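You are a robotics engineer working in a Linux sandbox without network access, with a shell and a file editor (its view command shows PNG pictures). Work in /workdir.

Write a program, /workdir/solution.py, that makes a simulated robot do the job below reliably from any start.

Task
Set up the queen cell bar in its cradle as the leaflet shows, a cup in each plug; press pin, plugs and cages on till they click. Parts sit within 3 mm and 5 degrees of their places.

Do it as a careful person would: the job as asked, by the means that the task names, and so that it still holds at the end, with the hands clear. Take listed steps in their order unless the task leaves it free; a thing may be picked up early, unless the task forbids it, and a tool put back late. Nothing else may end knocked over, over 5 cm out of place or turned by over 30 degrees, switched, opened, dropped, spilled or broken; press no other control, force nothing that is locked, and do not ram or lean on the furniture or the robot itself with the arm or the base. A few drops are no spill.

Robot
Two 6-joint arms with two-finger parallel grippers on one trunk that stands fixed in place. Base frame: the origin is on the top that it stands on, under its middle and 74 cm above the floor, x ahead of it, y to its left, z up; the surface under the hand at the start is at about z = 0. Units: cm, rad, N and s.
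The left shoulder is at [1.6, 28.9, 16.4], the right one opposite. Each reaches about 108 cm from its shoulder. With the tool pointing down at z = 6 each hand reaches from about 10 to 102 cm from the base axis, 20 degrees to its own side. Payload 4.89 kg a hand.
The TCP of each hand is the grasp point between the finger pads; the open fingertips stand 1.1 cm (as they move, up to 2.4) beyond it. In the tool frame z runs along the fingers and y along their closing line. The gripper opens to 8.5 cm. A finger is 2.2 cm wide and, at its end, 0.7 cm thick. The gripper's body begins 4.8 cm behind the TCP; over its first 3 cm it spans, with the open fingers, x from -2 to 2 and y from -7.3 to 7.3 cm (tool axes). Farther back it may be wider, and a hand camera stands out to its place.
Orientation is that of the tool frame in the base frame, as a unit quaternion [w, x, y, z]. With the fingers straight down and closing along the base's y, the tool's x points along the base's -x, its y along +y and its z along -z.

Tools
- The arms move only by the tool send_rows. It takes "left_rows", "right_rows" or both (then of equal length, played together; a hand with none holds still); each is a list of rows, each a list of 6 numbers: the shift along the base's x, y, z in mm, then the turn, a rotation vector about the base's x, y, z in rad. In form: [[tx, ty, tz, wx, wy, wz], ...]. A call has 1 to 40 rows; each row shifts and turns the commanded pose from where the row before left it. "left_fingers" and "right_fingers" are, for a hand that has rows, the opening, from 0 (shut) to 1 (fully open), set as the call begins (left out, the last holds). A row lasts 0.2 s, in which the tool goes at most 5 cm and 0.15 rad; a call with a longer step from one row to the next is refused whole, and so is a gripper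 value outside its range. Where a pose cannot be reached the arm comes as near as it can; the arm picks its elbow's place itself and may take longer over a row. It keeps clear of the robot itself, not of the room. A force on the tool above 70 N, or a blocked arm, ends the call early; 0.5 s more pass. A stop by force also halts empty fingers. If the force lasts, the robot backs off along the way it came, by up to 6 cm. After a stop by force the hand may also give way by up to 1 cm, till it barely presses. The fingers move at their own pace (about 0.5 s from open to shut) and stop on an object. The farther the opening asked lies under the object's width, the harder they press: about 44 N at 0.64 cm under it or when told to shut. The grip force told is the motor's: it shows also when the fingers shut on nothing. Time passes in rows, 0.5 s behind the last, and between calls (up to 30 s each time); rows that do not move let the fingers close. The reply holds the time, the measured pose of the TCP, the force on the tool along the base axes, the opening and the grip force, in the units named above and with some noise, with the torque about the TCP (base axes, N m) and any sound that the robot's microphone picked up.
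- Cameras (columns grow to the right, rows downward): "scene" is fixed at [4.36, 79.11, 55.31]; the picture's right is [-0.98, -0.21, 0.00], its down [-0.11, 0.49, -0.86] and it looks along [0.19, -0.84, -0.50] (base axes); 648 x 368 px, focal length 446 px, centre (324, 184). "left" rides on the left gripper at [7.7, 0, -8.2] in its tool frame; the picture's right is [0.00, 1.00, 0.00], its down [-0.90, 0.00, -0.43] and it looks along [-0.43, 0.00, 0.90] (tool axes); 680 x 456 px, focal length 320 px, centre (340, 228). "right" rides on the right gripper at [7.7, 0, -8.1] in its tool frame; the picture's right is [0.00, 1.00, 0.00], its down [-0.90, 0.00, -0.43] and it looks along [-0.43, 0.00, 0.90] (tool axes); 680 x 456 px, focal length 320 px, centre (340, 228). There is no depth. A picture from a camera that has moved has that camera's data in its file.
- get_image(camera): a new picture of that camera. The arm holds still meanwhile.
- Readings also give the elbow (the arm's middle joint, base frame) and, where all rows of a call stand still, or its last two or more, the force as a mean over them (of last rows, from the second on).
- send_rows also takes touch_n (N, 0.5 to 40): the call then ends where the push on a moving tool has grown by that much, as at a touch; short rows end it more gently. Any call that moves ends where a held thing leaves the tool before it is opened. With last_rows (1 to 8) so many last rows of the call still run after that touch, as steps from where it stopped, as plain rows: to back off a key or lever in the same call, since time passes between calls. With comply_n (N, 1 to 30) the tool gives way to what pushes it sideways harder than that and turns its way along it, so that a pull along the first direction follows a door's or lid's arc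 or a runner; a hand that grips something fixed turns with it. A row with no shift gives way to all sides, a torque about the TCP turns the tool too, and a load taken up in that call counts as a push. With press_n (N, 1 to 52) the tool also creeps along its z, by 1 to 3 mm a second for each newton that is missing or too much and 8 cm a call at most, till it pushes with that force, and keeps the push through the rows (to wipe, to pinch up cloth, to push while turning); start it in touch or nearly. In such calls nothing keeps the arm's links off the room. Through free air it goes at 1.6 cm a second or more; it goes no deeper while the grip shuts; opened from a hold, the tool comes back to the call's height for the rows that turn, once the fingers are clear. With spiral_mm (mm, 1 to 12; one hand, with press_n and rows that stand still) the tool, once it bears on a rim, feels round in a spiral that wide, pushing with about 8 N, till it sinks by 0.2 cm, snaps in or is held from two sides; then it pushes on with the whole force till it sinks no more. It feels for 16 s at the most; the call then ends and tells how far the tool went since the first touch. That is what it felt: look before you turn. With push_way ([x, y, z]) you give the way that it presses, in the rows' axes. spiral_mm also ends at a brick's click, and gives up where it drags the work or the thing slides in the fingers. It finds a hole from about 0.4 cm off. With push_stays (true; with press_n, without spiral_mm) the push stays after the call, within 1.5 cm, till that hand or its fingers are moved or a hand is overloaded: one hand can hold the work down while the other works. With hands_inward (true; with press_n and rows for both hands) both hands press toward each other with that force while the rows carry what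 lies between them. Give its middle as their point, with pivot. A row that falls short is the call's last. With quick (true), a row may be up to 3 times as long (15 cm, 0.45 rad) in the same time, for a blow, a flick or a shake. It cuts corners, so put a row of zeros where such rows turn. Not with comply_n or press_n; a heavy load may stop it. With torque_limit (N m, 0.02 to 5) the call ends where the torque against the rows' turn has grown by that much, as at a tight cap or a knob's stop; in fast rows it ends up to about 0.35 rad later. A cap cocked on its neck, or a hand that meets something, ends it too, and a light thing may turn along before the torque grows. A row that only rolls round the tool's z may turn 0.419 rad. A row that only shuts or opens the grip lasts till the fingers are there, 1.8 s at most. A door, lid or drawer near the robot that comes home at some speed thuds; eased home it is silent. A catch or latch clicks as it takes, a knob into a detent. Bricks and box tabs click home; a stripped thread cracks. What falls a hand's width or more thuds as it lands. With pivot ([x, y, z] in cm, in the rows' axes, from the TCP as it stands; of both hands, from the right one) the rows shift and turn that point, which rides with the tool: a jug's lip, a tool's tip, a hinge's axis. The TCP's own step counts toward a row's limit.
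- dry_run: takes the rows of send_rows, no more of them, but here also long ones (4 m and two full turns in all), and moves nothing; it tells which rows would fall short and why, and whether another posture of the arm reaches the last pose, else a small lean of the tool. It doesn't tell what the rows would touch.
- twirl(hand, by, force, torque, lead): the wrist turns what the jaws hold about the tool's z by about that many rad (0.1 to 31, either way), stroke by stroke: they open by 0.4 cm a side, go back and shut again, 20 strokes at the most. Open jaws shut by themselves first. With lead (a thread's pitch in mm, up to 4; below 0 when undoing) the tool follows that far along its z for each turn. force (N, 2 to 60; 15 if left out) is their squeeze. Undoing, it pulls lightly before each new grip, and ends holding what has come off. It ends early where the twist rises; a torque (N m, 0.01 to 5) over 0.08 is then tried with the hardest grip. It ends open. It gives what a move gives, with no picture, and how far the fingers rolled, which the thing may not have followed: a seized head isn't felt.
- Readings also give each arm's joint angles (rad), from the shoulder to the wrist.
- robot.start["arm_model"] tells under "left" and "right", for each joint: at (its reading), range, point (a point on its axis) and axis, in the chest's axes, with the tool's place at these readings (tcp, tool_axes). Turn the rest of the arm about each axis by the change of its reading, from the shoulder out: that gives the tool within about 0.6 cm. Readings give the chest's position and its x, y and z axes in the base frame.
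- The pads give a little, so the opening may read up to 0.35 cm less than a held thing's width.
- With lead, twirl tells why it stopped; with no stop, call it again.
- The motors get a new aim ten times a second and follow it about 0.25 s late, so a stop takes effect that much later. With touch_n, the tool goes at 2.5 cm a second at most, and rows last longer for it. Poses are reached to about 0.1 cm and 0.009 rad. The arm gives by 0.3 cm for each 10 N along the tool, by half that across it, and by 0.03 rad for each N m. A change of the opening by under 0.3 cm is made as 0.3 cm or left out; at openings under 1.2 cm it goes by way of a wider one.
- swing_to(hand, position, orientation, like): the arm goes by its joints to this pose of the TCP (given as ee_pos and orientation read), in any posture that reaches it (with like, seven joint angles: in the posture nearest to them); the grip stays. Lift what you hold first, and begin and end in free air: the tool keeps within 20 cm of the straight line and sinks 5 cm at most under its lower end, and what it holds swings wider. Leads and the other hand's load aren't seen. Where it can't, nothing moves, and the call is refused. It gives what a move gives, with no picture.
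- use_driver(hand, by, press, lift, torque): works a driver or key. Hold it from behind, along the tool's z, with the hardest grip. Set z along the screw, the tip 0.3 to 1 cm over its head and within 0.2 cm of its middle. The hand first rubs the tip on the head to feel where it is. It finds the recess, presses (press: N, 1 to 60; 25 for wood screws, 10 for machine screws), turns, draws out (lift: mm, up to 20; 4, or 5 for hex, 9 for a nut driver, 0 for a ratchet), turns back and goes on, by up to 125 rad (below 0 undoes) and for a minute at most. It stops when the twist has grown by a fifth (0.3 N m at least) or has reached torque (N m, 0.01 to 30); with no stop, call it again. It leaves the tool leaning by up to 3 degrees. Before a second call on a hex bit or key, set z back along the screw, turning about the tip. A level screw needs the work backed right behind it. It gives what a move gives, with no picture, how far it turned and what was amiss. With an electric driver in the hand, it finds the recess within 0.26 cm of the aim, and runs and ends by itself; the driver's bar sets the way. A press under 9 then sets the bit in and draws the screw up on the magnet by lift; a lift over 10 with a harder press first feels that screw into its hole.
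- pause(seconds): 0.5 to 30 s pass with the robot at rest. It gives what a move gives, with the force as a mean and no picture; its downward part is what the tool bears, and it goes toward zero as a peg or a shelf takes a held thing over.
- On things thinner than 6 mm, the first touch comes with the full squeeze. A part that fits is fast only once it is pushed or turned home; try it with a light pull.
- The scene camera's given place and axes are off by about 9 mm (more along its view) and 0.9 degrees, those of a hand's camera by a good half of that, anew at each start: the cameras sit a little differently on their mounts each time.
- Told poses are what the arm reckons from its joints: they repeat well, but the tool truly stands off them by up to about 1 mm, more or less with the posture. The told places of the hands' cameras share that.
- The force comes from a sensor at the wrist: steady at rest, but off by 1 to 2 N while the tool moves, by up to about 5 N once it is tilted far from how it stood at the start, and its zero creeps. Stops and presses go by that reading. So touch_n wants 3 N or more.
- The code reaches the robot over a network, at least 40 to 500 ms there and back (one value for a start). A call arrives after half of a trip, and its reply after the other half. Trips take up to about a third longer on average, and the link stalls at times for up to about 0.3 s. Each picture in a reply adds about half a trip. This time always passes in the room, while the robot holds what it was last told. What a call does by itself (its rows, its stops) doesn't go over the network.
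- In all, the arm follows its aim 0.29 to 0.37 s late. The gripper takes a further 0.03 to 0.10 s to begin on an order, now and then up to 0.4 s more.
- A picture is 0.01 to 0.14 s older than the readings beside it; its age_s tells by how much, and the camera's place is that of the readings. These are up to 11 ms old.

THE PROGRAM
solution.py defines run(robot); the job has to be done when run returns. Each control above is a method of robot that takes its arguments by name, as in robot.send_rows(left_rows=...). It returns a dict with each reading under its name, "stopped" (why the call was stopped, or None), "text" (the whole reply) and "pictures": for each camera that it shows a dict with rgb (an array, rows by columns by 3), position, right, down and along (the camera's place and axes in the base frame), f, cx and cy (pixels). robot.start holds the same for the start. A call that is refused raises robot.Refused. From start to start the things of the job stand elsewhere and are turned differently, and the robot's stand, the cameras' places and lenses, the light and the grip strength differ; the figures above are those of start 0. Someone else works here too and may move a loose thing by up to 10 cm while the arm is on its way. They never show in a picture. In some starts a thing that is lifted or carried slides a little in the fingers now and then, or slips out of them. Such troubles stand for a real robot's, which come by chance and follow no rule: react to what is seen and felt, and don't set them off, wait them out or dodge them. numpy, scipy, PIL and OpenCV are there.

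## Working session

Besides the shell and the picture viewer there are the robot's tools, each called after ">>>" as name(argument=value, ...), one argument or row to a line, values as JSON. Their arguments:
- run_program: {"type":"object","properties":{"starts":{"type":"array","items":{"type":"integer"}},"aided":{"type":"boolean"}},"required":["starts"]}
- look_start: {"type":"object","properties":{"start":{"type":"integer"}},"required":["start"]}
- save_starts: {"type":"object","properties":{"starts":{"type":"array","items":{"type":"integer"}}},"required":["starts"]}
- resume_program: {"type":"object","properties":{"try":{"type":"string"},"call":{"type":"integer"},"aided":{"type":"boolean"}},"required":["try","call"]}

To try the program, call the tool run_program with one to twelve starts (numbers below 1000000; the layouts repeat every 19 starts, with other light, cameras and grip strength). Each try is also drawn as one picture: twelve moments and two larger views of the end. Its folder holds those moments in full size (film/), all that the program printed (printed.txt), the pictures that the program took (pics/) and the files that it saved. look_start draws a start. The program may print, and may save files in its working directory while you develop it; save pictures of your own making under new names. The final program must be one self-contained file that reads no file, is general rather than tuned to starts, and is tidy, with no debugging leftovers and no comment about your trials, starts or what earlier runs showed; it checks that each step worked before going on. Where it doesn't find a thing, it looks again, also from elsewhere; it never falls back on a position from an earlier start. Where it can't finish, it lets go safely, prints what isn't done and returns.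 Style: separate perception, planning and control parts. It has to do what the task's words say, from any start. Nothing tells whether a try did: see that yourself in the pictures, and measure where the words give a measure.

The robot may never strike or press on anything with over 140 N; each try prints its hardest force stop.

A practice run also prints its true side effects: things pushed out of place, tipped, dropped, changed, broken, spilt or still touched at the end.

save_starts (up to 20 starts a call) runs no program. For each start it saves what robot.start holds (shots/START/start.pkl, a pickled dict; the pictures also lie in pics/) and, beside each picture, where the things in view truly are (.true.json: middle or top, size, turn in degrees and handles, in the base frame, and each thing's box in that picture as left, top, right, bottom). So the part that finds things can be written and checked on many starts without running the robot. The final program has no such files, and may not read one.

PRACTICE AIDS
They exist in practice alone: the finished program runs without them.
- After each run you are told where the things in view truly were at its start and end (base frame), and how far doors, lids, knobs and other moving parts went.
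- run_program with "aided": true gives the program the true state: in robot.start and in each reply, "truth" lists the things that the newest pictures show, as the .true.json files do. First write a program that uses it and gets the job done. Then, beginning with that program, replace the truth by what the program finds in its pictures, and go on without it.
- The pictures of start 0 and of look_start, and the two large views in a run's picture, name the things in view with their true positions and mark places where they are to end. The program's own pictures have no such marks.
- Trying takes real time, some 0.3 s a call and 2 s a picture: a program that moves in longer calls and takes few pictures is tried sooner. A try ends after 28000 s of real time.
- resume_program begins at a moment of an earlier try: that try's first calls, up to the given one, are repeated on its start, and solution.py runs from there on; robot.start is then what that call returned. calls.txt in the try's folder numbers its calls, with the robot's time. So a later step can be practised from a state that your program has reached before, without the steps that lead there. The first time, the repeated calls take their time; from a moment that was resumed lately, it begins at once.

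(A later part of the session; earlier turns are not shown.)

```bash
cd /workdir; cat src/c_stray.py src/c_world.py
```

```text
@functools.lru_cache(16)
def own_colour(view, shape):
    """Pixels that may belong to such a thing."""
    if shape is BAR:
        return view.colours["cream"]
    if shape in (CUP, PLUG):
        return closed(view.colours[shape.colour] | view.colours["dark"], 5)
    mask = opened(closed(view.colours["orange"] if shape is CAGE else view.blueness > 0.18, 5), 5).astype(np.uint8)
    for outline in cv2.findContours(mask, cv2.RETR_EXTERNAL, cv2.CHAIN_APPROX_SIMPLE)[0]:
        cv2.fillConvexPoly(mask, cv2.convexHull(outline), 1)
    return mask > 0


def colour_misfit(views, thing, others):
    """The share of a thing's visible surface that has a wrong colour, summed over its kinds of surface.

    The space round a pin or cage, and past either end of the bar, counts as one where its colour must not be.
    """
    shape, misses = thing.shape, {}
    for view in views:
        local = shape.cloud[~shape.hides(shape.cloud, thing.pose.inverse().apply(view.pose.p))]
        kinds = [(local, grown(own_colour(view, shape), 3), 20)]
        if shape is BAR:
            wood = view.colours["cream"]
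            from_ring = np.hypot(np.abs(local[:, :1] - BAR.RINGS).min(1), local[:, 1])
            past = np.array(offsets((15.3, 15.6), (-0.6, 0, 0.6), (0.5,)))[:, :3]
            kinds = [(local[local[:, 2] < 1.05], grown(wood | view.colours["orange"], 3), 20),
                     (local[(local[:, 2] > 1.05) & (from_ring > 0.85)], grown(~wood & ~view.colours["table"], 3), 60 * len(views)),
                     (local[(local[:, 2] == 0) & (np.abs(from_ring - 1) < 0.2)], ~view.colours["brown"], 20),
                     (past, ~opened(wood, 5), 12 * len(views)), (past * (-1, 1, 1), ~opened(wood, 5), 12 * len(views))]
        for kind, (points, colour, padding) in enumerate(kinds):
            points = thing.pose.apply(points)
            wrong = ~view.read(colour, view.project(points[view.shows(points, others)]))
            misses.setdefault(kind, [np.zeros(padding)]).append(wrong)
        if shape in (PIN, CAGE):
            alike = [thing, *(other for other in others if other.shape is shape)]
            ring = view.silhouette([thing], 9) & ~view.silhouette(alike, 3) & ~view.blocked
            misses.setdefault("round", [np.zeros(20)]).append(own_colour(view, shape)[ring])
    return sum(np.concatenate(rows).mean() for rows in misses.values())


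def likely_centres(views, shape, point, reach, others):
    """Points round a place that have a thing's colour in every picture and lie near a support."""
    pitch = 0.45 * min(shape.radius, 1.1)
    spans = [np.arange(-reach, reach, pitch) + middle for middle in point[:2]]
    points = np.stack(np.meshgrid(*spans, np.arange(0.4, 6 + 6 * (shape is not BAR), pitch)), axis=-1).reshape(-1, 3)
    seen = np.zeros(len(points))
    for view in views:
        margin = 0 if shape is BAR else 0.6 * shape.radius * view.scale_at(point)
        keep = view.read(~grown(~own_colour(view, shape), margin), view.project(points))
        keep[~keep] = ~view.shows(points[~keep], others)
        points, seen = points[keep], seen[keep] + view.shows(points[keep], others)
    points, rest = points[seen >= 2], 6.0 if shape is BAR else np.hypot(shape.radius, shape.length / 2) + 0.2
    from_things = cKDTree(np.vstack([other.cloud for other in others])).query(points, distance_upper_bound=rest)[0]
    return points[np.minimum(from_things, points[:, 2]) < rest]


def scan(views, shape, centres, turns, others):
    """For each turn and centre, how well the pictures show a thing there; coarse but quick."""
    total, count = np.zeros((len(turns), len(centres))), np.full(len(centres), 0.3)
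    tiles = np.unique(centres // 6, axis=0, return_inverse=True)[1].ravel()
    for view in views:
        shown, colour = view.shows(centres, others), own_colour(view, shape)
        count += shown
        for tile in np.unique(tiles[shown]):
            some = shown & (tiles == tile)
            middle = centres[some].mean(0)
            for i, axes in enumerate(turns):
                points, tangents = shape.edges(shape.middle + (view.pose.p - middle) @ axes)
                step = len(points) // 70 + 1
                points, tangents = (points[::step] - shape.middle) @ axes.T, tangents[::step] @ axes.T
                along = view.project(middle + points + 0.01 * tangents) - view.project(middle + points)
                layers = np.rint(np.arctan2(along[:, 0], -along[:, 1]) * 8 / np.pi).astype(int) % 8
                pixels = view.project(centres[some, None] + points)
                inner, outer = (view.read(colour, view.project(centres[some, None] + size * points[::2])).mean(1)
                                for size in (0.9, 1.3))
                total[i, some] += view.read(view.edge_maps, pixels, layers).mean(1) + inner - (shape in (PIN, CAGE)) * outer
    return total / count


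def part_turns(count):
    """Turns that spread a round part's axis evenly, from upright to inverted."""
    rises = np.linspace(1, -1, count)
    return [axis_pose(np.zeros(3), np.sqrt(1 - z * z) * heading(2.4 * i) + z * UP).R for i, z in enumerate(rises)]


def straight_runs(points):
    """Yields the middle and direction of runs among some points that are shaped like the bar, the fullest first."""
    def members(points, middles, ways, width):
        along = ((points - middles) * ways).sum(-1)
        return (np.abs(along) < 15) & (((points - middles) ** 2).sum(-1) - along ** 2 < width ** 2)

    random = np.random.default_rng(0)
    while len(points) > 60:
        some = points[random.permutation(len(points))[:1500]]
        a, b = some[random.integers(len(some), size=(2, 2000, 1))]
        middles, ways = (a + b) / 2, unit(b - a)
        best = (members(some, middles, ways, 1.1).sum(1) * (np.abs(np.linalg.norm(ways[:, 0, :2], axis=1)) > 0.8)).argmax()
        middle, way = middles[best, 0], ways[best, 0]
        for _ in range(3):
            run = points[members(points, middle, way, 1.5)]
            middle, way = run.mean(0), np.linalg.svd(run - run.mean(0), full_matrices=False)[2][0]
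        yield middle, way
        points = points[~members(points, middle, way, 2.0)]


def best_guesses(views, shape, centres, turns, others, count):
    """The poses that a scan favours, no two of them alike."""
    merits = scan(views, shape, centres, turns, others)
    for _ in range(count):
        i, j = np.unravel_index(merits.argmax(), merits.shape)
        yield Thing(shape, Pose(centres[j] - turns[i] @ shape.middle, turns[i]))
        alike = np.array([axes[:, 2] @ turns[i][:, 2] > 0.8 for axes in turns])
        merits[np.ix_(alike, np.linalg.norm(centres - centres[j], axis=1) < shape.radius)] = 0


def bar_guesses(views, middle, way, others):
    """Poses of a bar that lies along a line, shifted and rolled in any way."""
    across = unit(np.cross(UP, way))
    level = np.column_stack([way, across, np.cross(way, across)])
    line = np.array(offsets(np.arange(-9, 9, 0.3), (-0.3, 0, 0.3), (-0.6, -0.3, 0, 0.3)))[:, :3]
    turns = [level @ turn((roll, 0, 0)) for roll in np.arange(12) * np.pi / 6]
    return best_guesses(views, BAR, middle + line @ level.T, turns, others, 6)


def sinks_in(thing, cradle):
    """How far a thing's pose lies inside the table or the cradle."""
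    local = cradle.inverse().apply(thing.cloud)
    return max(-local[:, 2].min(), *(np.minimum(local - lo, hi - local).min(1).max() for lo, hi in np.array(CRADLE.boxes)))


def settled(thing):
    """The thing in its exact resting pose if it is all but in one, else as it is."""
    shape, pose = thing.shape, thing.pose
    if shape is not BAR:
        pose = axis_pose(pose.p, pose.axis)
    elif pose.R[2, 1] < 0:
        pose = pose @ level_pose(0, 0, 0, np.pi)
    thing, way = Thing(shape, pose, thing.detail), pose.R[:, 0] if shape is BAR else pose.axis
    rest = Thing(shape, shape.resting(thing.stance, *thing.middle[:2], np.arctan2(way[1], way[0])), thing.detail)
    is_resting = rest.pose.axis @ pose.axis > 0.992 and np.abs(rest.spheres - thing.spheres).max() < 0.3
    return rest if is_resting else thing


def find_anyhow(views, shape, point, reach, bench):
    """One more thing of a kind near a point, in any pose and on whatever it lies, from several pictures; or None."""
    others = bench.fixed + bench.seated + bench.loose

    def fitted(guesses):
        return [locate_freely(views, guess, others) for guess in guesses]

    def merit(sighting):
        thing = sighting.thing
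        is_known = any(other.overlaps(thing) for other in bench.loose + bench.seated + bench.mirages if other.shape is shape)
        return (sighting.support - 0.5 * colour_misfit(views, thing, others) - is_known
                - max(0, sinks_in(thing, bench.cradle) - 0.12) / shape.radius)

    centres = likely_centres(views, shape, point, reach, others)
    sightings = fitted(Thing(shape, seat.shifted(0.2 * UP)) for seat in bench.open_seats(shape))
    if shape is BAR:
        for middle, way in itertools.islice(straight_runs(centres), 8):
            first = fitted(bar_guesses(views, middle, way, others))
            best = max(first, key=lambda sighting: sighting.support)
            if best.support > 0.3:
                sightings += first + fitted(bar_guesses(views, best.thing.middle, best.thing.pose.R[:, 0], others))
    elif len(centres):
        if len(centres) > 500:
            centres = centres[np.argsort(-scan(views, shape, centres, part_turns(20), others).max(0))[:500]]
        turns = part_turns(int(16 * (shape.length / shape.radius) ** 2))
        sightings += fitted(best_guesses(views, shape, centres, turns, others, 20))
    best = max((sighting for sighting in sightings if sighting.support > 0.45), key=merit, default=None)
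    if not best or merit(best) < 0.44:
        return None
    if shape is not BAR:
        best = max([best, *fitted([best.thing.flipped])], key=lambda sighting: sighting.evidence)
    return settled(best.thing)


class Bench:
    """What the pictures have shown of the table and the things on it."""

    LOW_CLUTTER, TALL_CLUTTER = 1.9, 27.0

    def __init__(self, cradle, leaflet):
        self.cradle = cradle
        self.fixed = [Thing(CRADLE, cradle)] + ([leaflet] if leaflet else [])
        self.loose, self.seated = [], []
        self.mirages = []  # finds that a closer look did not bear out
        self.out_of_bounds = np.zeros((0, 3))  # where a fallen thing may stand, till it is found
        self.bare = np.zeros(TableMap.POINTS.shape[:2], bool)
        self.covered = self.bare.copy()

    @staticmethod
    def places(shape):
        return (0,) if shape in (BAR, PIN) else BAR.RINGS

    def is_taken(self, shape, seat):
        return any(thing.shape is shape and np.linalg.norm(thing.pose.p - seat.p) < 2 for thing in self.seated)

    def open_seats(self, shape):
        seats = [self.cradle @ level_pose(x, 0, RAIL_TOP + shape.home) for x in self.places(shape)]
        return [seat for seat in seats if not self.is_taken(shape, seat)]

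    def loose_ones(self, shape):
        return [thing for thing in self.loose if thing.shape is shape]

    def from_cradle(self, points):
        """How far the nearest of some points lies beside the cradle."""
        return np.linalg.norm((np.abs(self.cradle.inverse().apply(points)[..., :2]) - CRADLE.boxes[0][1][:2]).clip(0), axis=-1).min()

    def strays(self):
        """The loose round parts that lie on the cradle."""
        return [thing for thing in self.loose if thing.shape is not BAR and self.from_cradle(thing.cloud) == 0]

    def seat_under(self, thing):
        """The open seat in which a loose thing stands, or None."""
        return next((seat for seat in self.open_seats(thing.shape) if thing.pose.axis[2] > 0.95
                     and np.linalg.norm((thing.pose.p - seat.p) * (1, 1, 0.3)) < 0.4), None)

    def fence_off(self, point, height):
        """Counts the space round a point and over the cradle as taken, up to a height."""
        grid = np.array(offsets(np.arange(-18, 19, 2.0), np.arange(-8, 9, 2.0), np.arange(height, 0, -2.5)))[:, :3]
        self.out_of_bounds = np.vstack([self.cradle.apply(grid), point * (1, 1, 0) + grid * (0.55, 1.25, 1)])

    def take_in(self, view):
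        """Brings the loose things and the map of the table up to date with a picture."""
        hidden = view.blocked | view.silhouette(self.fixed + self.seated, 2)
        self.loose = [thing for thing in self.loose if not self.is_gone(view, thing, hidden)]
        for thing in find_parts(view, hidden):
            self.note(self.likeliest(view, thing, hidden))
        pixels = view.project(TableMap.POINTS)
        shown = view.inside(pixels) & ~view.read(hidden, pixels)
        shown &= unit(view.pose.p - TableMap.POINTS)[..., 2] > 0.5
        table = view.read(opened(view.colours["table"], 3), pixels)
        self.bare |= shown & table
        self.covered |= shown & ~table & ~view.read(view.silhouette(self.loose, 3), pixels)

    @staticmethod
    def is_gone(view, thing, hidden):
        if view.detail_at(thing.middle) < 4.5 or view.shows(thing.cloud).mean() < 0.3:
            return False
        outline = view.silhouette([thing])
        place = outline & ~hidden
        return place.sum() > 0.5 * outline.sum() and opened(view.colours["table"], 3)[place].mean() > 0.7

    def likeliest(self, view, thing, hidden):
        """A new find, unless the pose known from earlier pictures explains this one about as well."""
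        known = [locate_resting(view, old, hidden) for old in self.loose_ones(thing.shape)
                 if old.overlaps(thing) and old.detail > 0]
        if known and known[0].support > locate_resting(view, thing, hidden).support - 0.06:
            return known[0].thing
        return thing

    def note(self, thing):
        """Enters a sighting, unless a closer one of the same place stands."""
        rivals = [old for old in self.loose if old.overlaps(thing) and old.shape is not BAR]
        for old in rivals:
            has_moved = old.shape is thing.shape and np.linalg.norm(old.middle - thing.middle) > 0.8
            if old.detail > 1.3 * thing.detail and not has_moved:
                return
        if thing.detail > 3.5:
            self.loose = [old for old in self.loose if old not in rivals] + [thing]
        if not rivals:
            for x, y, _, radius in thing.spheres:
                self.covered &= np.hypot(TableMap.POINTS[..., 0] - x, TableMap.POINTS[..., 1] - y) > radius + 0.8

    def table_cells(self):
        """The oblong of cells that the table fills."""
        rows, columns = (np.flatnonzero(self.bare.sum(axis) > 12) for axis in (1, 0))
        return np.s_[rows[0]:rows[-1] + 1, columns[0]:columns[-1] + 1]

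    def clutter(self):
        """Points on whatever else stands on the table, and on the wall behind it; wide things count as tall."""
        cells = self.table_cells()
        points = TableMap.POINTS[cells]
        mask = cv2.morphologyEx((self.covered & ~self.bare)[cells].astype(np.uint8), cv2.MORPH_OPEN,
                                np.ones((2, 2), np.uint8), anchor=(0, 0)) > 0
        mask = (self.covered & ~self.bare)[cells] & grown(mask, 3)
        wide = opened(np.pad(mask, 1), 7 / TableMap.PITCH)[1:-1, 1:-1]
        layers = [points[mask] + z * UP for z in np.linspace(0.3, self.LOW_CLUTTER, 4)]
        layers += [points[::3, ::3][wide[::3, ::3]] + z * UP for z in np.linspace(3, self.TALL_CLUTTER, 17)]
        layers += [points[-1, ::3] + z * UP for z in np.arange(0, 70, 1.5)]
        return np.vstack(layers)

    def obstacles(self, without=None):
        things = [thing for thing in self.fixed + self.seated + self.loose if thing is not without]
        return np.vstack([thing.cloud for thing in things] + [self.clutter(), self.out_of_bounds])
```

```bash
cd /workdir; cat src/d_kin.py src/e_plan.py
```

```text
# =============================================================================
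# Planning
# =============================================================================

class Kinematics:
    """Closed-form model of one arm, elbow up.  The left arm mirrors the right one."""

    UPPER, FORE, OFFSET, WRIST, TOOL = 42.5, 39.22, 13.4, 10.0, 24.2

    def __init__(self, model, chest):
        base = np.add(model["point"][0], chest)
        self.base = base
        self.mirror = np.array([1.0, -np.sign(base[1]), 1.0])
        limits = np.delete(np.array(model["range"]), 2, axis=0)
        self.low, self.high = limits[:, 0] + 0.06, limits[:, 1] - 0.06
        self.low[2] = 0.3

    def solve(self, p, R):
        """Joint angles for rows of poses, whether they exist, and the arm's spheres by link."""
        base = self.base * self.mirror
        x, z = R[:, :, 0] * self.mirror, R[:, :, 2] * self.mirror
        centre = p * self.mirror - self.TOOL * z
        d = centre - base
        radius = np.hypot(d[:, 0], d[:, 1])
        q1 = np.arctan2(d[:, 1], d[:, 0]) - np.arcsin(np.minimum(self.OFFSET / radius, 1))
        out = np.column_stack([np.cos(q1), np.sin(q1), 0 * q1])
        side = np.cross(UP, out)
        link = unit(np.cross(z, side))
        wrist = centre - self.WRIST * link - self.OFFSET * side
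        ahead, height = ((wrist - base) * out).sum(1), wrist[:, 2] - base[2]
        bend = (ahead ** 2 + height ** 2 - self.UPPER ** 2 - self.FORE ** 2) / (2 * self.UPPER * self.FORE)
        q3 = np.arccos(np.clip(bend, -1, 1))
        q2 = np.arctan2(ahead, height) - np.arctan2(self.FORE * np.sin(q3), self.UPPER + self.FORE * np.cos(q3))
        q4 = q2 + q3 + np.arctan2(link[:, 2], (link * out).sum(1))
        q5 = np.arccos(np.clip((z * side).sum(1), -1, 1))
        q6 = np.arctan2((np.cross(x, link) * z).sum(1), -(link * x).sum(1))
        q = np.column_stack([q1, q2, q3, q4, q5, q6])
        exists = (radius > self.OFFSET + 2) & (np.abs(bend) < 1) & (np.sin(q5) > 0.25)
        exists &= ((q > self.low) & (q < self.high)).all(1)
        elbow = base + self.UPPER * (np.sin(q2)[:, None] * out + np.cos(q2)[:, None] * UP)
        root = base + 0 * out

        def capsule(a, b, size, count):
            points = np.linspace(a, b, count, axis=1) * self.mirror
            return np.concatenate([points, np.full(points.shape[:2] + (1,), size)], axis=2)

        links = {
            "column": capsule(root - 14 * UP, root, 7.6, 3),
            "shoulder": capsule(root + 4 * side, root + 15.5 * side, 6.4, 4),
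            "upper": capsule(root + 13.8 * side, elbow + 13.8 * side, 5.3, 11),
            "elbow": capsule(elbow + 15.5 * side, elbow + 0.7 * side, 6.4, 4),
            "fore": capsule(elbow + 0.7 * side, wrist + 0.7 * side, 4.6, 12),
            "wrist": np.concatenate([capsule(wrist - side, wrist + 13.4 * side, 4.6, 5),
                                     capsule(centre - 7 * link, centre + link, 4.4, 3),
                                     capsule(centre - 2.5 * z, centre + 8 * z, 4.4, 4)], axis=1),
            "cuff": capsule(wrist + 0.7 * side, wrist + 0.7 * side, 7.2, 1),
        }
        return q, exists, links

    def spheres(self, pose, opening):
        """The whole arm with its hand at one pose."""
        p, R = stacked([pose])
        hand = carried(np.vstack(hand_spheres(opening)), p, R)
        return np.concatenate([*self.solve(p, R)[2].values(), hand], axis=1)[0]

    def pose_at(self, q1, q2, q3):
        """The tool's pose, pointing down, at these angles of the first three joints."""
        out = heading(q1)
        ahead = self.UPPER * np.sin(q2) + self.FORE * np.sin(q2 + q3) + self.WRIST
        height = self.UPPER * np.cos(q2) + self.FORE * np.cos(q2 + q3) - self.TOOL
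        p = self.base + (ahead * out + self.OFFSET * np.cross(UP, out) + height * UP) * self.mirror
        return Pose(p, tool_axes(q1 * self.mirror[1]))


def gap_between(a, b):
    """Least distance, for each pose, between spheres a (poses, n, 4) and b (poses or 1, m, 4)."""
    u, v = a[..., :3], b[..., :3]
    square = (u ** 2).sum(2)[:, :, None] + (v ** 2).sum(2)[:, None] - 2 * u @ v.transpose(0, 2, 1)
    return (np.sqrt(square.clip(0)) - a[:, :, None, 3] - b[:, None, :, 3]).min((1, 2))


def carried(spheres, p, R):
    """Spheres of the tool frame in the base frame, for rows of poses."""
    centres = np.einsum("nij,mj->nmi", R, spheres[:, :3]) + p[:, None]
    return np.concatenate([centres, np.broadcast_to(spheres[:, 3:], centres.shape[:2] + (1,))], axis=2)


def coordinates(pose):
    """A tool pose as x, y, z, yaw, tilt, roll; paths are straight lines in these."""
    return np.r_[pose.p, tool_angles(pose.R)]


def poses_along(rows):
    return rows[:, :3], Rotation.from_euler("ZYX", rows[:, 3:]).as_matrix() @ TOOL_DOWN


def divided(a, b, shift, angle):
    """Even steps from a to b, both included, none longer than this shift and angle."""
    count = max(np.linalg.norm(b[:3] - a[:3]) / shift, np.linalg.norm(b[3:] - a[3:]) / angle)
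    return np.linspace(a, b, int(count) + 2)


class Clearance:
    """Tells how much room one arm has among the obstacles and beside the other arm."""

    MAST = np.array([(-0.15 * z, 0, z, 6.0) for z in range(2, 70, 4)])
    FAR = 1.6

    def __init__(self, arm, other_spheres, obstacles):
        self.arm = arm
        self.others = np.vstack([other_spheres, self.MAST])[None]
        self.tree = cKDTree(obstacles, leafsize=32, balanced_tree=False)

    def from_things(self, spheres, margin, over_table=0.0):
        distance = self.tree.query(spheres[..., :3], distance_upper_bound=spheres[..., 3].max() + margin + self.FAR)[0]
        return (np.minimum(distance, spheres[..., 2] + over_table) - spheres[..., 3]).min(1) - margin

    def measure(self, p, R, opening, load=None, is_aloft=True):
        """For rows of poses: spare room to the things, spare room to the robot, joint angles.

        A load that is not aloft may touch the things.
        """
        q, exists, links = self.arm.solve(p, R)
        room, body = np.full(len(p), -np.inf), np.full(len(p), -np.inf)
        if not exists.any():
            return room, body, q
        p, R, links = p[exists], R[exists], {name: spheres[exists] for name, spheres in links.items()}

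        def joined(*names):
            return np.concatenate([links[name] for name in names], axis=1)

        pads, hand = (carried(spheres, p, R) for spheres in hand_spheres(opening))
        spare = [self.from_things(pads, 0.2, 1.1), self.from_things(hand[:, hand[0, :, 3] < 3], 0.6),
                 self.from_things(hand[:, hand[0, :, 3] >= 3], 0.6),
                 self.from_things(joined("wrist", "fore"), 2.0), self.from_things(links["cuff"], 2.0)]
        spare.append(np.where((pads[..., 2] - pads[..., 3]).min(1) < -0.1, -1.0, self.FAR))
        hand = np.concatenate([hand, pads[:, ::6]], axis=1)
        moving = np.concatenate([hand, joined("wrist", "fore", "elbow", "upper")], axis=1)
        gaps = [gap_between(hand, joined("column", "shoulder", "upper")) - 2.5,
                gap_between(hand, links["fore"]) - 2.0,
                gap_between(links["wrist"], joined("column", "shoulder")) - 3.0,
                gap_between(moving, self.others) - 2.5]
        if load is not None:
            load = carried(load, p, R)
            spare += [self.from_things(load, 0.0)] if is_aloft else []
            gaps += [gap_between(load, joined("shoulder", "upper", "fore")) - 2.8,
                     gap_between(load, links["column"]) - 1.0, gap_between(load, self.others) - 1.5]
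        room[exists], body[exists] = np.min(spare, axis=0).clip(max=self.FAR), np.min(gaps, axis=0)
        return room, body, q

    def along(self, poses, opening, load=None):
        """Least spare room, to the things and to the robot, over some poses."""
        room, body, _ = self.measure(*stacked(poses), opening, load)
        return room.min(), body.min()


class Router:
    """Finds a free way between two tool poses as a list of corners."""

    WANTED_ROOM = 1.2

    def __init__(self, clearance, opening, load=None):
        self.clearance, self.opening, self.load = clearance, opening, load

    def routes(self, start, goal):
        """Yields free routes, the plainest first."""
        room, body, q = self.clearance.measure(*stacked([start, goal]), self.opening, self.load)
        if body[1] < -0.7:
            return
        a, b = coordinates(start), coordinates(goal)
        sign = self.clearance.arm.mirror[1]
        expected = a[3] + sign * ((q[1, 0] - q[1, 5]) - (q[0, 0] - q[0, 5]))
        b[3] = expected + wrap(b[3] - expected)
        for route in self.candidates(a, b):
            if self.is_free(route, room, min(0.0, body.min() - 0.05)):
                yield route

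    def candidates(self, a, b):
        def raised(corner, z, upright=False):
            return np.r_[corner[:2], max(z, corner[2]), corner[3], corner[4:] * (not upright)]

        yield [a, b]
        top = max(a[2], b[2])
        for z in top + np.array([0, 3, 7, 12, 20]):
            yield [a, raised(a, z), raised(b, z), b]
        for z in (max(top, 20), 36):
            yield [a, raised(a, z), raised(a, z, True), raised(b, z, True), raised(b, z), b]
        random = np.random.default_rng(0)
        base = self.clearance.arm.base

        def outward(corner):
            via = corner + np.r_[random.normal(0, 5, 3), random.normal(0, 0.3, 2), 0]
            via[:2] += random.uniform(0, 16) * unit(corner[:2] - base[:2])
            via[2] = np.clip(via[2] + random.uniform(0, 20), 12, 50)
            via[4:] *= random.uniform(0, 1)
            return via

        for attempt in range(120):
            vias = [outward(a), outward(b)]
            if attempt % 3 == 0:
                vias = [vias[attempt // 3 % 2]]
            elif attempt % 3 == 1:
                vias.insert(1, outward(np.r_[40, base[1] / 2, 20, (a[3:] + b[3:]) / 2]))
            yield [a, raised(a, a[2] + attempt % 2 * 4), *vias, raised(b, b[2] + attempt % 2 * 4), b]

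    def is_free(self, route, end_rooms, least_body):
        rows = np.vstack([divided(a, b, 1.5, 0.08) for a, b in zip(route, route[1:])])
        p, R = poses_along(rows)
        q, exists, _ = self.clearance.arm.solve(p, R)
        if not exists[1:].all() or np.abs(np.diff(q, axis=0)).max() > 0.5:
            return False
        steps = np.abs(np.diff(rows, axis=0)) @ [1, 1, 1, 10, 10, 10]
        way = np.r_[0, np.cumsum(steps)]
        wanted = np.minimum(np.minimum(end_rooms[0] + 0.1 * way, end_rooms[1] + 0.1 * (way[-1] - way)) - 0.1,
                            self.WANTED_ROOM)
        for some in (slice(3, None, 6), slice(1, None)):
            room, body, _ = self.clearance.measure(p[some], R[some], self.opening, self.load)
            if (room < wanted[some]).any() or (body < least_body).any():
                return False
        return True
```

```bash
cd /workdir; cat src/f_grasp.py
```

```text
@dataclass(eq=False)
class Grip:
    """How the hand holds a thing: the tool's pose in the thing's frame."""

    tool: Pose
    width: float
    merit: float = 0.0

    def load(self, shape):
        """The held thing's spheres in the tool frame."""
        return Thing(shape, self.tool.inverse()).spheres


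def grip_at(tip, axes, width, merit):
    return Grip(Pose(np.asarray(tip, float) - fingertip(width) * axes[:, 2], axes), width, merit)


def side_grips(part, slant, stances, lowest, shallow, cramped):
    """Grips at a slant from the part's axis: the one whose pads cover most of its band, or if cramped those round it.

    The pads stay over the part's z = lowest, and shallow cm over the table in each of the stances.
    """
    axes = tool_axes(0, slant)
    tips = np.array(offsets(x=np.arange(-1.5, 1.5, 0.03), z=np.arange(-1, part.length + 1, 0.04)))[:, :3]
    pad = tips[:, None] + [x * axes[:, 0] - z * axes[:, 2] for x in (-PAD_HALF_WIDTH, PAD_HALF_WIDTH) for z in (0, 3)]
    over_table = {UPRIGHT: pad[..., 2], INVERTED: part.length - pad[..., 2],
                  LYING: part.radius + (1 if slant >= 0 else -1) * pad[..., 0]}
    allowed = np.all([over_table[stance].min(1) >= shallow for stance in stances], axis=0) & (pad[..., 2].min(1) >= lowest)
    band = (np.arange(*part.band, 0.05)[:, None] * UP - tips[allowed, None]) @ axes
    depth = np.minimum(PAD_HALF_WIDTH - np.abs(band[..., 0]), np.minimum(-band[..., 2], 3 + band[..., 2]))
    covered = 0.05 * ((depth + 0.1) / 0.4).clip(0, 1).sum(1)
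    tips, covered = tips[allowed][covered > 0.3], covered[covered > 0.3]
    if not len(tips):
        return []
    off_middle = np.linalg.norm(tips - 0.8 * axes[:, 2] - max(lowest + 1.4, part.length / 2) * UP, axis=1)
    chosen = [(covered.clip(max=1.8) - 0.02 * off_middle).argmax()]
    if cramped:
        ways = [np.array([np.cos(a), 0, np.sin(a)]) for a in np.arange(8) * np.pi / 4]
        aims = [tips[chosen[0]] + reach * part.length * way for way in ways for reach in (0.25, 0.5)]
        for aim in aims:
            nearest = np.linalg.norm(tips - aim, axis=1).argmin()
            if np.linalg.norm(tips[chosen] - tips[nearest], axis=1).min() > 0.15 * part.length:
                chosen.append(nearest)
    return [grip_at(tips[i], axes, part.width, 0.7 * np.log(min(covered[i], 1.5))) for i in chosen[cramped:]]


def bar_grips(stance, cramped):
    """Grips across the bar from above.  A bar that is to be tipped over is held near its top only."""
    rings, gaps = [(x, 0.08 * abs(x)) for x in BAR.RINGS], [(x, 0.08 * abs(x)) for x in (0, 6.5, -6.5, 12.3, -12.3)]
    if stance == UPRIGHT:
        heights = [(0.55, rings + gaps), (1.1, rings)] if cramped else [(BAR.floor, rings + gaps[:3])]
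        return [grip_at((x, 0, z + PAD_HALF_WIDTH * abs(np.sin(tilt))), tool_axes(0, tilt), BAR.width, -cost - 1.5 * abs(tilt))
                for z, spots in heights for x, cost in spots for tilt in (0, 0.3, -0.3, 0.6, -0.6)]
    width, spots, z = (1.0, gaps, 1.4 + 0.4 * cramped) if stance == LYING else (BAR.width, rings + gaps, 1.33)
    back = BAR.resting(stance, 0, 0).inverse()
    return [Grip(back @ grip_at((x, 0, z), tool_axes(yaw), width, 0).tool, width, -cost)
            for x, cost in spots for yaw in (0, np.pi)]


@functools.cache
def grips_for(shape, stances, to_seat, cramped):
    """The grips in which a thing can be taken from, and set down in, the given stances."""
    if shape is BAR:
        return bar_grips(stances[0], cramped)
    grips = []
    for degrees, shallow in itertools.product([*range(-165, 181, 15), 55, 65, 70], (0.1, 1.15)):
        leans = [{UPRIGHT: abs(degrees), LYING: abs(90 - abs(degrees)), INVERTED: 180 - abs(degrees)}[stance]
                 for stance in stances + (UPRIGHT,) * to_seat]
        if max(leans) <= 75 and (shallow < 1 or shape is CAGE and LYING in stances):
            for grip in side_grips(shape, np.radians(degrees), stances, shape.floor if to_seat else -np.inf, shallow, cramped):
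                grip.merit -= 0.3 * np.sum(np.radians(leans) ** 2) + 0.3 * (degrees < 0) * to_seat + 0.3 * (shallow > 1)
                grips.append(grip)
    if set(stances) == {LYING} and not to_seat:
        shifts = (0.8, -0.8) if cramped else (0,)
        for side, height, shift in itertools.product((1, -1), (0.15, shape.radius - 0.3), shifts):
            axes = np.column_stack([(0, side, 0), (0, 0, side), (1, 0, 0)])
            grips.append(grip_at((shape.radius - height, shift, shape.length / 2), axes, shape.length, -1.0 - height / 3))
    return grips


def stand_off(tool, distance):
    """Back from a grasp, on a line from which the camera sees between the fingers."""
    closing = tool.R[:, 1]
    return tool.shifted(distance * (-tool.axis if tool.R[2, 0] > 0 else unit(UP - closing * closing[2])))


def viewpoint(point, distance, yaw, tilt):
    """The tool pose at which the camera looks at a point from this distance, clear of the fingers."""
    axes = tool_axes(yaw, tilt)
    return Pose(point - axes @ CAMERA_MOUNT.apply(np.array([0, -2, distance])), axes)


def from_above():
    """Rows of yaw, tilt and cost for viewpoints over a place."""
    return [(yaw, tilt, abs(tilt - 0.445)) for yaw in np.arange(12) * np.pi / 6 for tilt in (0.445, 0.15, 0.75)]


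def aslant(bearing):
    """Rows of yaw, tilt and cost for viewpoints from which the camera looks down toward a bearing."""
    return [(bearing + swing + back, tilt, abs(swing) + cost) for swing in (0, 0.3, -0.3)
            for back, tilt, cost in ((0, -0.15, 0.1), (0, 0.05, 0.4), (np.pi, 1.05, 0), (np.pi, 0.9, 0.2))]


@dataclass(eq=False)
class Stop:
    """One end of a transfer: the thing's pose, turned about its own axis as it suits the arm."""

    pose: Pose
    opening: float
    merit: float


@dataclass(eq=False)
class Transfer:
    arm: str
    thing: Thing
    grip: Grip
    pick: Stop
    place: Stop
    to_seat: bool

    @property
    def merit(self):
        return self.grip.merit + self.pick.merit + self.place.merit


class Planner:
    """Chooses arm and grip so that a thing can be both taken and put where it belongs."""

    STAND_OFF = 6.0
    LIFT = 3.0
    LEAST_ROOM = -0.25
    GOOD_MERIT = 1.0

    def __init__(self, models, resting_spheres, bench):
        self.models, self.resting_spheres, self.bench = models, resting_spheres, bench
        self.shunned = []  # tool poses at which something went wrong

    def clearance(self, arm, without=None, seat=None):
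        """Room for one arm while the other rests.  What lies under a seat is left out: the grips keep over it."""
        points = self.bench.obstacles(without)
        if seat is not None:
            under = points[:, 2] < seat.pose.p[2] + seat.shape.short + seat.shape.floor
            points = points[~(under & (np.linalg.norm(points[:, :2] - seat.pose.p[:2], axis=1) < 3))]
        other = next(spheres for name, spheres in self.resting_spheres.items() if name != arm)
        return Clearance(self.models[arm], other, points)

    def clearance_at(self, arm, thing):
        """Room for taking a thing, which may be perched on its seat."""
        return self.clearance(arm, thing, thing if self.bench.seat_under(thing) else None)

    def best_stop(self, clearance, shape, poses, grip):
        """Of some poses of a thing, the one at which the hand has most room to hold it, come and go; or None."""
        best = None
        for slack, cost in ((1.3, 0.0), (0.6, 0.25)):
            opening = min(grip.width + slack, FULL_OPENING)
            tools = [pose @ grip.tool for pose in poses]
            room, body, q = clearance.measure(*stacked(tools), opening)
            usable = np.flatnonzero((room > self.LEAST_ROOM) & (body > 0))
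            if not len(usable):
                continue
            ways = [[stand_off(tools[i], d) for d in (1.5, 3.5, self.STAND_OFF)]
                    + [tools[i].shifted(z * UP) for z in (1.5, self.LIFT)] for i in usable]
            rooms, bodies, _ = clearance.measure(*stacked(sum(ways, [])), opening)
            lifted = clearance.measure(*stacked([way[-1] for way in ways]), opening, grip.load(shape), False)[1]
            room = np.minimum(room[usable], rooms.reshape(len(usable), -1).min(1))
            body = np.min([body[usable], bodies.reshape(len(usable), -1).min(1), lifted], axis=0)
            merit = (room.clip(max=1.0) + 5 * room.clip(max=0.1) + 0.15 * body.clip(max=3) - cost
                     - 0.03 * q[usable, 5] ** 2 - 0.3 * np.cos(q[usable, 4]) ** 2)
            merit -= [1.5 * sum(tools[i].is_near(pose, 1.5, 0.4) for pose in self.shunned) for i in usable]
            merit[(room < self.LEAST_ROOM) | (body < 0)] = -np.inf
            i = merit.argmax()
            if merit[i] > (best.merit if best else -np.inf):
                best = Stop(poses[usable[i]], opening, merit[i])
            if best and room[i] > 0.7:
                break
        return best

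    @staticmethod
    def spun(shape, pose):
        """The poses in which a thing looks as it does in this one."""
        count = 2 if shape is BAR or Thing(shape, pose).stance == LYING else 24
        return [pose @ level_pose(0, 0, 0, 2 * np.pi * i / count) for i in range(count)]

    def transfers(self, thing, targets, to_seat, without=None, cramped=False):
        """All feasible ways to bring a thing to one of the target poses, the best first."""
        shape = thing.shape
        stances = (thing.stance,) if to_seat else (thing.stance, Thing(shape, targets[0]).stance)
        places = [pose.shifted(to_seat * shape.short * UP) for target in targets for pose in self.spun(shape, target)]
        found = []
        for arm in self.models:
            at_pick = self.clearance_at(arm, without or thing)
            at_place = self.clearance(arm, without or thing, Thing(shape, targets[0]) if to_seat else None)
            for grip in sorted(grips_for(shape, stances, to_seat, cramped), key=lambda grip: -grip.merit):
                if any(other.arm == arm and other.merit > grip.merit + 3.6 for other in found):
                    break
                pick = self.best_stop(at_pick, shape, self.spun(shape, thing.pose), grip)
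                place = pick and self.best_stop(at_place, shape, places, grip)
                if place:
                    found.append(Transfer(arm, thing, grip, pick, place, to_seat))
        return sorted(found, key=lambda transfer: -transfer.merit)

    def free_spots(self, shape, stance, without=None):
        """Resting poses in the open, on the near side of the bench, the roomiest first."""
        points = self.bench.obstacles(without)
        tree = cKDTree(np.vstack([points[:, :2], *(model.base[:2] for model in self.models.values())]))
        spots = np.array(offsets(x=np.arange(16, 52, 2.0), y=np.arange(-36, 37, 2.0)))[:, :2]
        yaws = [0.0] if shape is not BAR and stance != LYING else np.arange(8) * np.pi / 4
        outlines = np.array([shape.resting(stance, 0, 0, yaw).apply(shape.spheres[:, :3])[:, :2] for yaw in yaws])
        room = tree.query(spots[:, None, None] + outlines)[0].min(2)
        merit = room.clip(max=8) - 0.04 * np.abs(spots - (30, 0)).sum(1)[:, None]
        poses = []
        while len(poses) < 3 * len(yaws) and merit.max() > 2:
            i = merit.max(1).argmax()
            poses += [shape.resting(stance, *spots[i], yaw) for yaw, spare in zip(yaws, room[i]) if spare > 3]
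            merit[np.linalg.norm(spots - spots[i], axis=1) < 12] = 0
        return poses

    def relocation(self, thing, seat):
        """A move to the open table from where the thing can go to its seat, and the lesser merit of the two moves."""
        shape, options = thing.shape, [(-np.inf, None)]
        for stance in [s for s in shape.stances if s != INVERTED and abs(s - thing.stance) < 2]:
            onward = [(ways[0].merit, pose) for pose in self.free_spots(shape, stance, thing)
                      if (ways := self.transfers(Thing(shape, pose), [seat], True, thing))]
            merits = sorted((merit for merit, _ in onward), reverse=True)
            for cramped, merit in itertools.product((False, True), merits[:1] + merits[::-7][::-1]):
                if max(option[0] for option in options) < min(merit - 0.2, self.GOOD_MERIT if cramped else np.inf):
                    ways = self.transfers(thing, [pose for other, pose in onward if other >= merit], False, None, cramped)
                    options += [(min(merit, way.merit), way) for way in ways]
        return max(options, key=lambda option: option[0])

    def plain_move(self, thing, targets):
        """The best way to bring a thing to one of some poses on the table, or None."""
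        for cramped in (False, True):
            if targets and (ways := self.transfers(thing, targets, False, None, cramped)):
                return ways[0]
        return None

    def putting_aside(self, thing):
        """A move to the open table, in the stance that the thing is in if it can rest so."""
        stances = sorted(thing.shape.stances, key=lambda stance: abs(stance - thing.stance))
        moves = (self.plain_move(thing, self.free_spots(thing.shape, stance, thing)) for stance in stances[:2])
        return next(filter(None, moves), None)

    def clearing(self, thing):
        """A move to the open table that makes room round a hemmed-in thing: of itself, or else of a neighbour."""
        points = self.bench.obstacles(thing)
        if cKDTree(points[:, :2]).query(thing.cloud[:, :2])[0].min() > 4 and 14 < thing.middle[0] < 54:
            return None
        gaps = {other: gap_between(thing.spheres[None], other.spheres[None])[0] for other in self.bench.loose}
        near = sorted((other for other in gaps if gaps[other] < 5), key=gaps.get)
        return next(filter(None, map(self.putting_aside, near)), None)

    def righting(self, bar):
        """A move that leans an overturned bar so that it falls a quarter turn toward upright."""
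        spots = self.free_spots(BAR, UPRIGHT, bar)
        return self.plain_move(bar, [BAR.rolled(BAR.TIPPING[bar.stance], *spot.p[:2], spot.yaw) for spot in spots])

    def next_transfer(self, shape, seat, busy_arm):
        """The best move toward filling a seat, or None.  The arm that is out is kept in use if it does as well."""
        things = self.bench.loose_ones(shape)
        if shape is BAR and things[0].stance != UPRIGHT:
            return self.righting(things[0]) or self.clearing(things[0])
        ways = [way for thing in things for way in self.transfers(thing, [seat], True)]
        best = max(ways, key=lambda way: way.merit + 0.3 * (way.arm == busy_arm), default=None)
        if best and best.merit > self.GOOD_MERIT:
            return best
        for thing in things:
            merit, way = self.relocation(thing, seat)
            if merit > (best.merit + 0.8 if best else -np.inf):
                return way
        return best or next(filter(None, map(self.clearing, things)), None)

    def way_to_table(self, arm, shape, grip):
        """Where a held thing can be set down, or None."""
        clearance = self.clearance(arm)
        for stance in shape.stances:
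            poses = [pose for spot in self.free_spots(shape, stance) for pose in self.spun(shape, spot)]
            stop = self.best_stop(clearance, shape, poses, grip) if poses else None
            if stop:
                return stop
        return None

    def pressing_poses(self, thing, busy_arm):
        """Pairs of arm and tool pose at which the shut fingertips lie on a seated part's top, the best first."""
        tip = thing.pose.p + (thing.shape.length + fingertip(0)) * UP
        poses = [Pose(tip, tool_axes(yaw)) for yaw in np.arange(12) * np.pi / 6]
        rows = []
        for arm in self.models:
            room, body, q = self.clearance(arm).measure(*stacked(poses), 0.0)
            merit = room.clip(max=1) + 0.1 * body.clip(max=3) - 0.03 * q[:, 5] ** 2 + 0.5 * (arm == busy_arm)
            rows += [(merit[i], arm, poses[i]) for i in np.flatnonzero((room > self.LEAST_ROOM) & (body > 0))]
        return [row[1:] for row in sorted(rows, key=lambda row: -row[0])[:4]]

    def viewpoints(self, point, distance, angles, opening):
        """Rows of merit, arm and tool pose for looking at a point, given rows of yaw, tilt and cost."""
        poses = [viewpoint(point, distance, yaw, tilt) for yaw, tilt, _ in angles]
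        rows = []
        for arm in self.models:
            room, body, q = self.clearance(arm).measure(*stacked(poses), opening)
            merit = 0.4 * room + 0.1 * body.clip(max=3) - 0.03 * q[:, 5] ** 2
            rows += [(merit[i] - angles[i][2], arm, poses[i])
                     for i in np.flatnonzero((room > 1.2) & (body > 0.3))]
        return rows
```

```bash
cd /workdir; cat src/g_ctrl.py
```

```text
# =============================================================================
# Control
# =============================================================================

class Setback(Exception):
    """A step did not go as planned; the job looks again and tries anew."""


class Unfinished(Exception):
    """The job cannot be carried further."""


class Arm:
    """One arm with its hand and camera.  Both arms share the latest readings."""

    STILL = [0.0] * 6
    TAPS = [radius * heading(2 * np.pi * (i + 0.5) / count) for radius, count in ((0, 1), (0.17, 6), (0.33, 11))
            for i in range(count)]

    def __init__(self, robot, name, readings):
        self.robot, self.name, self.readings = robot, name, readings
        self.model = Kinematics(robot.start["arm_model"][name], robot.start["chest position"])
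        self.rest_pose = self.model.pose_at(1.0, -0.3, 1.1)
        self.camera = Camera()
        self.clicked = False
        self.force_zero = 0.0

    @property
    def pose(self):
        w, x, y, z = self.readings[f"{self.name}_orientation"]
        return Pose(self.camera.lift + self.readings[f"{self.name}_ee_pos"], Rotation.from_quat([x, y, z, w]).as_matrix())

    @property
    def opening(self):
        return float(np.clip(self.readings[f"{self.name}_opening"], 0, FULL_OPENING))

    @property
    def spheres(self):
        return self.model.spheres(self.pose, self.opening)

    @property
    def is_resting(self):
        return np.linalg.norm(self.pose.p - self.rest_pose.p) < 2

    def send(self, rows, opening=None, **options):
        options[f"{self.name}_rows"] = np.array(rows, float).tolist()
        if opening is not None:
            options[f"{self.name}_fingers"] = float(np.clip(opening / FULL_OPENING, 0, 1))
        try:
            reply = self.robot.send_rows(**options)
        except self.robot.Refused as refusal:
            raise Setback(f"a move was refused ({refusal})") from refusal
        self.readings.update(reply)
        self.clicked |= any(sound in str(reply.get("heard")) for sound in ("snap", "click"))
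        return reply

    @staticmethod
    def rows_through(steps):
        p, R = poses_along(steps)
        turns = Rotation.from_matrix(R[1:] @ R[:-1].transpose(0, 2, 1)).as_rotvec()
        return np.hstack([10 * np.diff(p, axis=0), turns])

    def accepts(self, route):
        """Asks the robot whether it can follow a route that starts where the hand is."""
        for coarseness in (1, 1.5, 2.5, 4, 8):
            legs = [divided(a, b, 6 * coarseness, 0.25 * coarseness)[1:] for a, b in zip(route, route[1:])]
            rows = self.rows_through(np.vstack([route[0], *legs]))
            if len(rows) <= 40:
                break
        try:
            return "fall short" not in self.robot.dry_run(**{f"{self.name}_rows": rows.tolist()})["text"]
        except self.robot.Refused:
            return False

    def go(self, corner, yaw_now, pace, **options):
        """Moves straight to a corner of a route and comes to rest; tells whether it got there.

        pace is in cm a row.  yaw_now tells in which winding of the route's yaw the hand stands.
        """
        here = coordinates(self.pose)
        here[3] = yaw_now + wrap(here[3] - yaw_now)
        rows = [*self.rows_through(divided(here, corner, pace, 0.13)), self.STILL]
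        for first in range(0, len(rows), 40):
            if self.send(rows[first:first + 40], **options)["stopped"]:
                return False
        return np.linalg.norm(self.pose.p - corner[:3]) < 0.6

    def follow(self, route):
        for a, b in zip(route, route[1:]):
            if np.abs(b - a).max() > 1e-6 and not self.go(b, a[3], 4.0):
                raise Setback(f"the {self.name} arm was held up on its way")

    def move(self, pose, pace=2.0, **options):
        """A short straight move; tells whether it got there."""
        corner = coordinates(pose)
        return self.go(corner, corner[3], pace, **options)

    def settle_at(self, pose):
        """Corrects what the servos leave over."""
        for _ in range(3):
            if self.pose.is_near(pose, 0.05, 0.007) or not self.move(pose):
                break

    def set_fingers(self, opening):
        if abs(opening - self.opening) > 0.05:
            self.send([self.STILL] * 3, opening)

    def holds(self, width, squeeze):
        return width - min(0.45, 0.6 * squeeze) < self.opening < width + 0.3

    def close_on(self, grasp, width, squeeze):
        """Feels its way from the stand-off to a grasp pose and shuts the fingers."""
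        near = stand_off(grasp, 1.0)
        self.move(near, 0.5, touch_n=6)
        if self.pose.is_near(near, 0.3, 0.05):
            self.settle_at(near)
            if self.move(grasp, 0.25, touch_n=5) and not self.pose.is_near(grasp, 0.06, 0.02):
                self.move(grasp, 0.25, touch_n=5)
        if not self.pose.is_near(grasp, 0.35, 0.05):
            raise Setback("the fingers met something on their way in")
        self.set_fingers(width - squeeze)
        if not self.holds(width, squeeze):
            raise Setback(f"the fingers shut to {self.opening:.2f} cm on what should be {width:.2f} cm wide")

    def tare(self):
        """Notes what the force sensor reads in free air."""
        self.force_zero = self.send([self.STILL] * 3)[f"{self.name}_ft_force"][2]

    def bear_down(self, force, rows=8, **options):
        """Pushes straight down; returns the level at which the hand ends."""
        self.send([self.STILL] * rows, press_n=max(1.0, force + self.force_zero), push_way=[0, 0, -1], **options)
        return self.pose.p[2]

    def tap(self, home, rim):
        """Hops over the rim's level to a spot and bears on it lightly; returns the level at which the hand ends."""
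        self.move(self.pose.shifted((rim + 0.5 - self.pose.p[2]) * UP))
        self.move(home.shifted((rim + 0.5 - home.p[2]) * UP))
        self.move(home.shifted((rim - 0.3 - home.p[2]) * UP), 0.1, touch_n=3)
        return self.bear_down(4)

    def tap_in(self, home, shape):
        """Finds a narrow seat by light taps round the aim, then presses; tells whether the thing went in."""
        if not shape.short and self.bear_down(shape.press) < home.p[2] + 0.25:
            return True
        rim = self.tap(home.shifted((0.45, 0, 0)), self.pose.p[2] + 0.1)
        for shift in self.TAPS:
            level = self.tap(home.shifted(shift), rim)
            rim = max(rim, level)
            if level < rim - 0.1 and self.bear_down(shape.press) < rim - 0.27:
                return True
        return False

    def spiral_in(self, home, shape):
        """Finds a seat by a spiral on its rim, then presses; tells whether the thing went in."""
        width = self.opening
        for share, spiral in ((1.0, 3), (1.0, 0), (1.3, 5), (1.3, 0)):
            touch = self.pose
            height = touch.p[2] - home.p[2]
            if self.clicked or not shape.clicks and height < 0.1 or self.opening < width - 0.25:
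                break
            if spiral and height > 0.35:
                level = self.bear_down(share * shape.press, 3, spiral_mm=spiral)
                if not self.clicked and level > touch.p[2] - 0.2:
                    self.move(touch)
            elif not spiral and height < 1.0:
                self.bear_down(share * shape.press)
        return self.clicked or self.pose.p[2] < home.p[2] + 0.55

    def press_home(self, home, shape):
        """Lowers what it holds into its seat and presses; tells whether it is in far enough to be let go."""
        self.clicked = False
        self.tare()
        entry = home.shifted(1.15 * UP)
        if self.move(entry, 0.5, touch_n=4):
            self.settle_at(entry)
            self.move(home.shifted(-0.2 * UP), 0.15, touch_n=4)
        if self.pose.p[2] > home.p[2] + 1.9:
            return False
        return self.tap_in(home, shape) if shape.is_slender else self.spiral_in(home, shape)

    def press_on(self, home, forces):
        """Presses on a thing with the shut fingertips till it clicks; returns how far over the home pose they end."""
        self.clicked = False
        self.tare()
        self.move(home.shifted(1.5 * UP), 1.0, touch_n=4)
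        self.move(home.shifted(-0.3 * UP), 0.2, touch_n=4)
        for force in forces:
            if not self.clicked and self.pose.p[2] - home.p[2] < 0.75:
                self.bear_down(force)
        height = self.pose.p[2] - home.p[2]
        self.move(home.shifted(Planner.STAND_OFF * UP))
        return height

    def back_off(self, opening):
        """Lets go and draws the hand back."""
        self.set_fingers(opening)
        self.move(stand_off(self.pose, Planner.STAND_OFF))

    def view(self, other):
        links = np.concatenate(list(self.model.solve(*stacked([self.pose]))[2].values()), axis=1)[0]
        picture = self.robot.get_image(camera=self.name)["pictures"][self.name]
        return View(picture, self.camera, self.pose, self.opening, np.vstack([links, other.spheres]))
```

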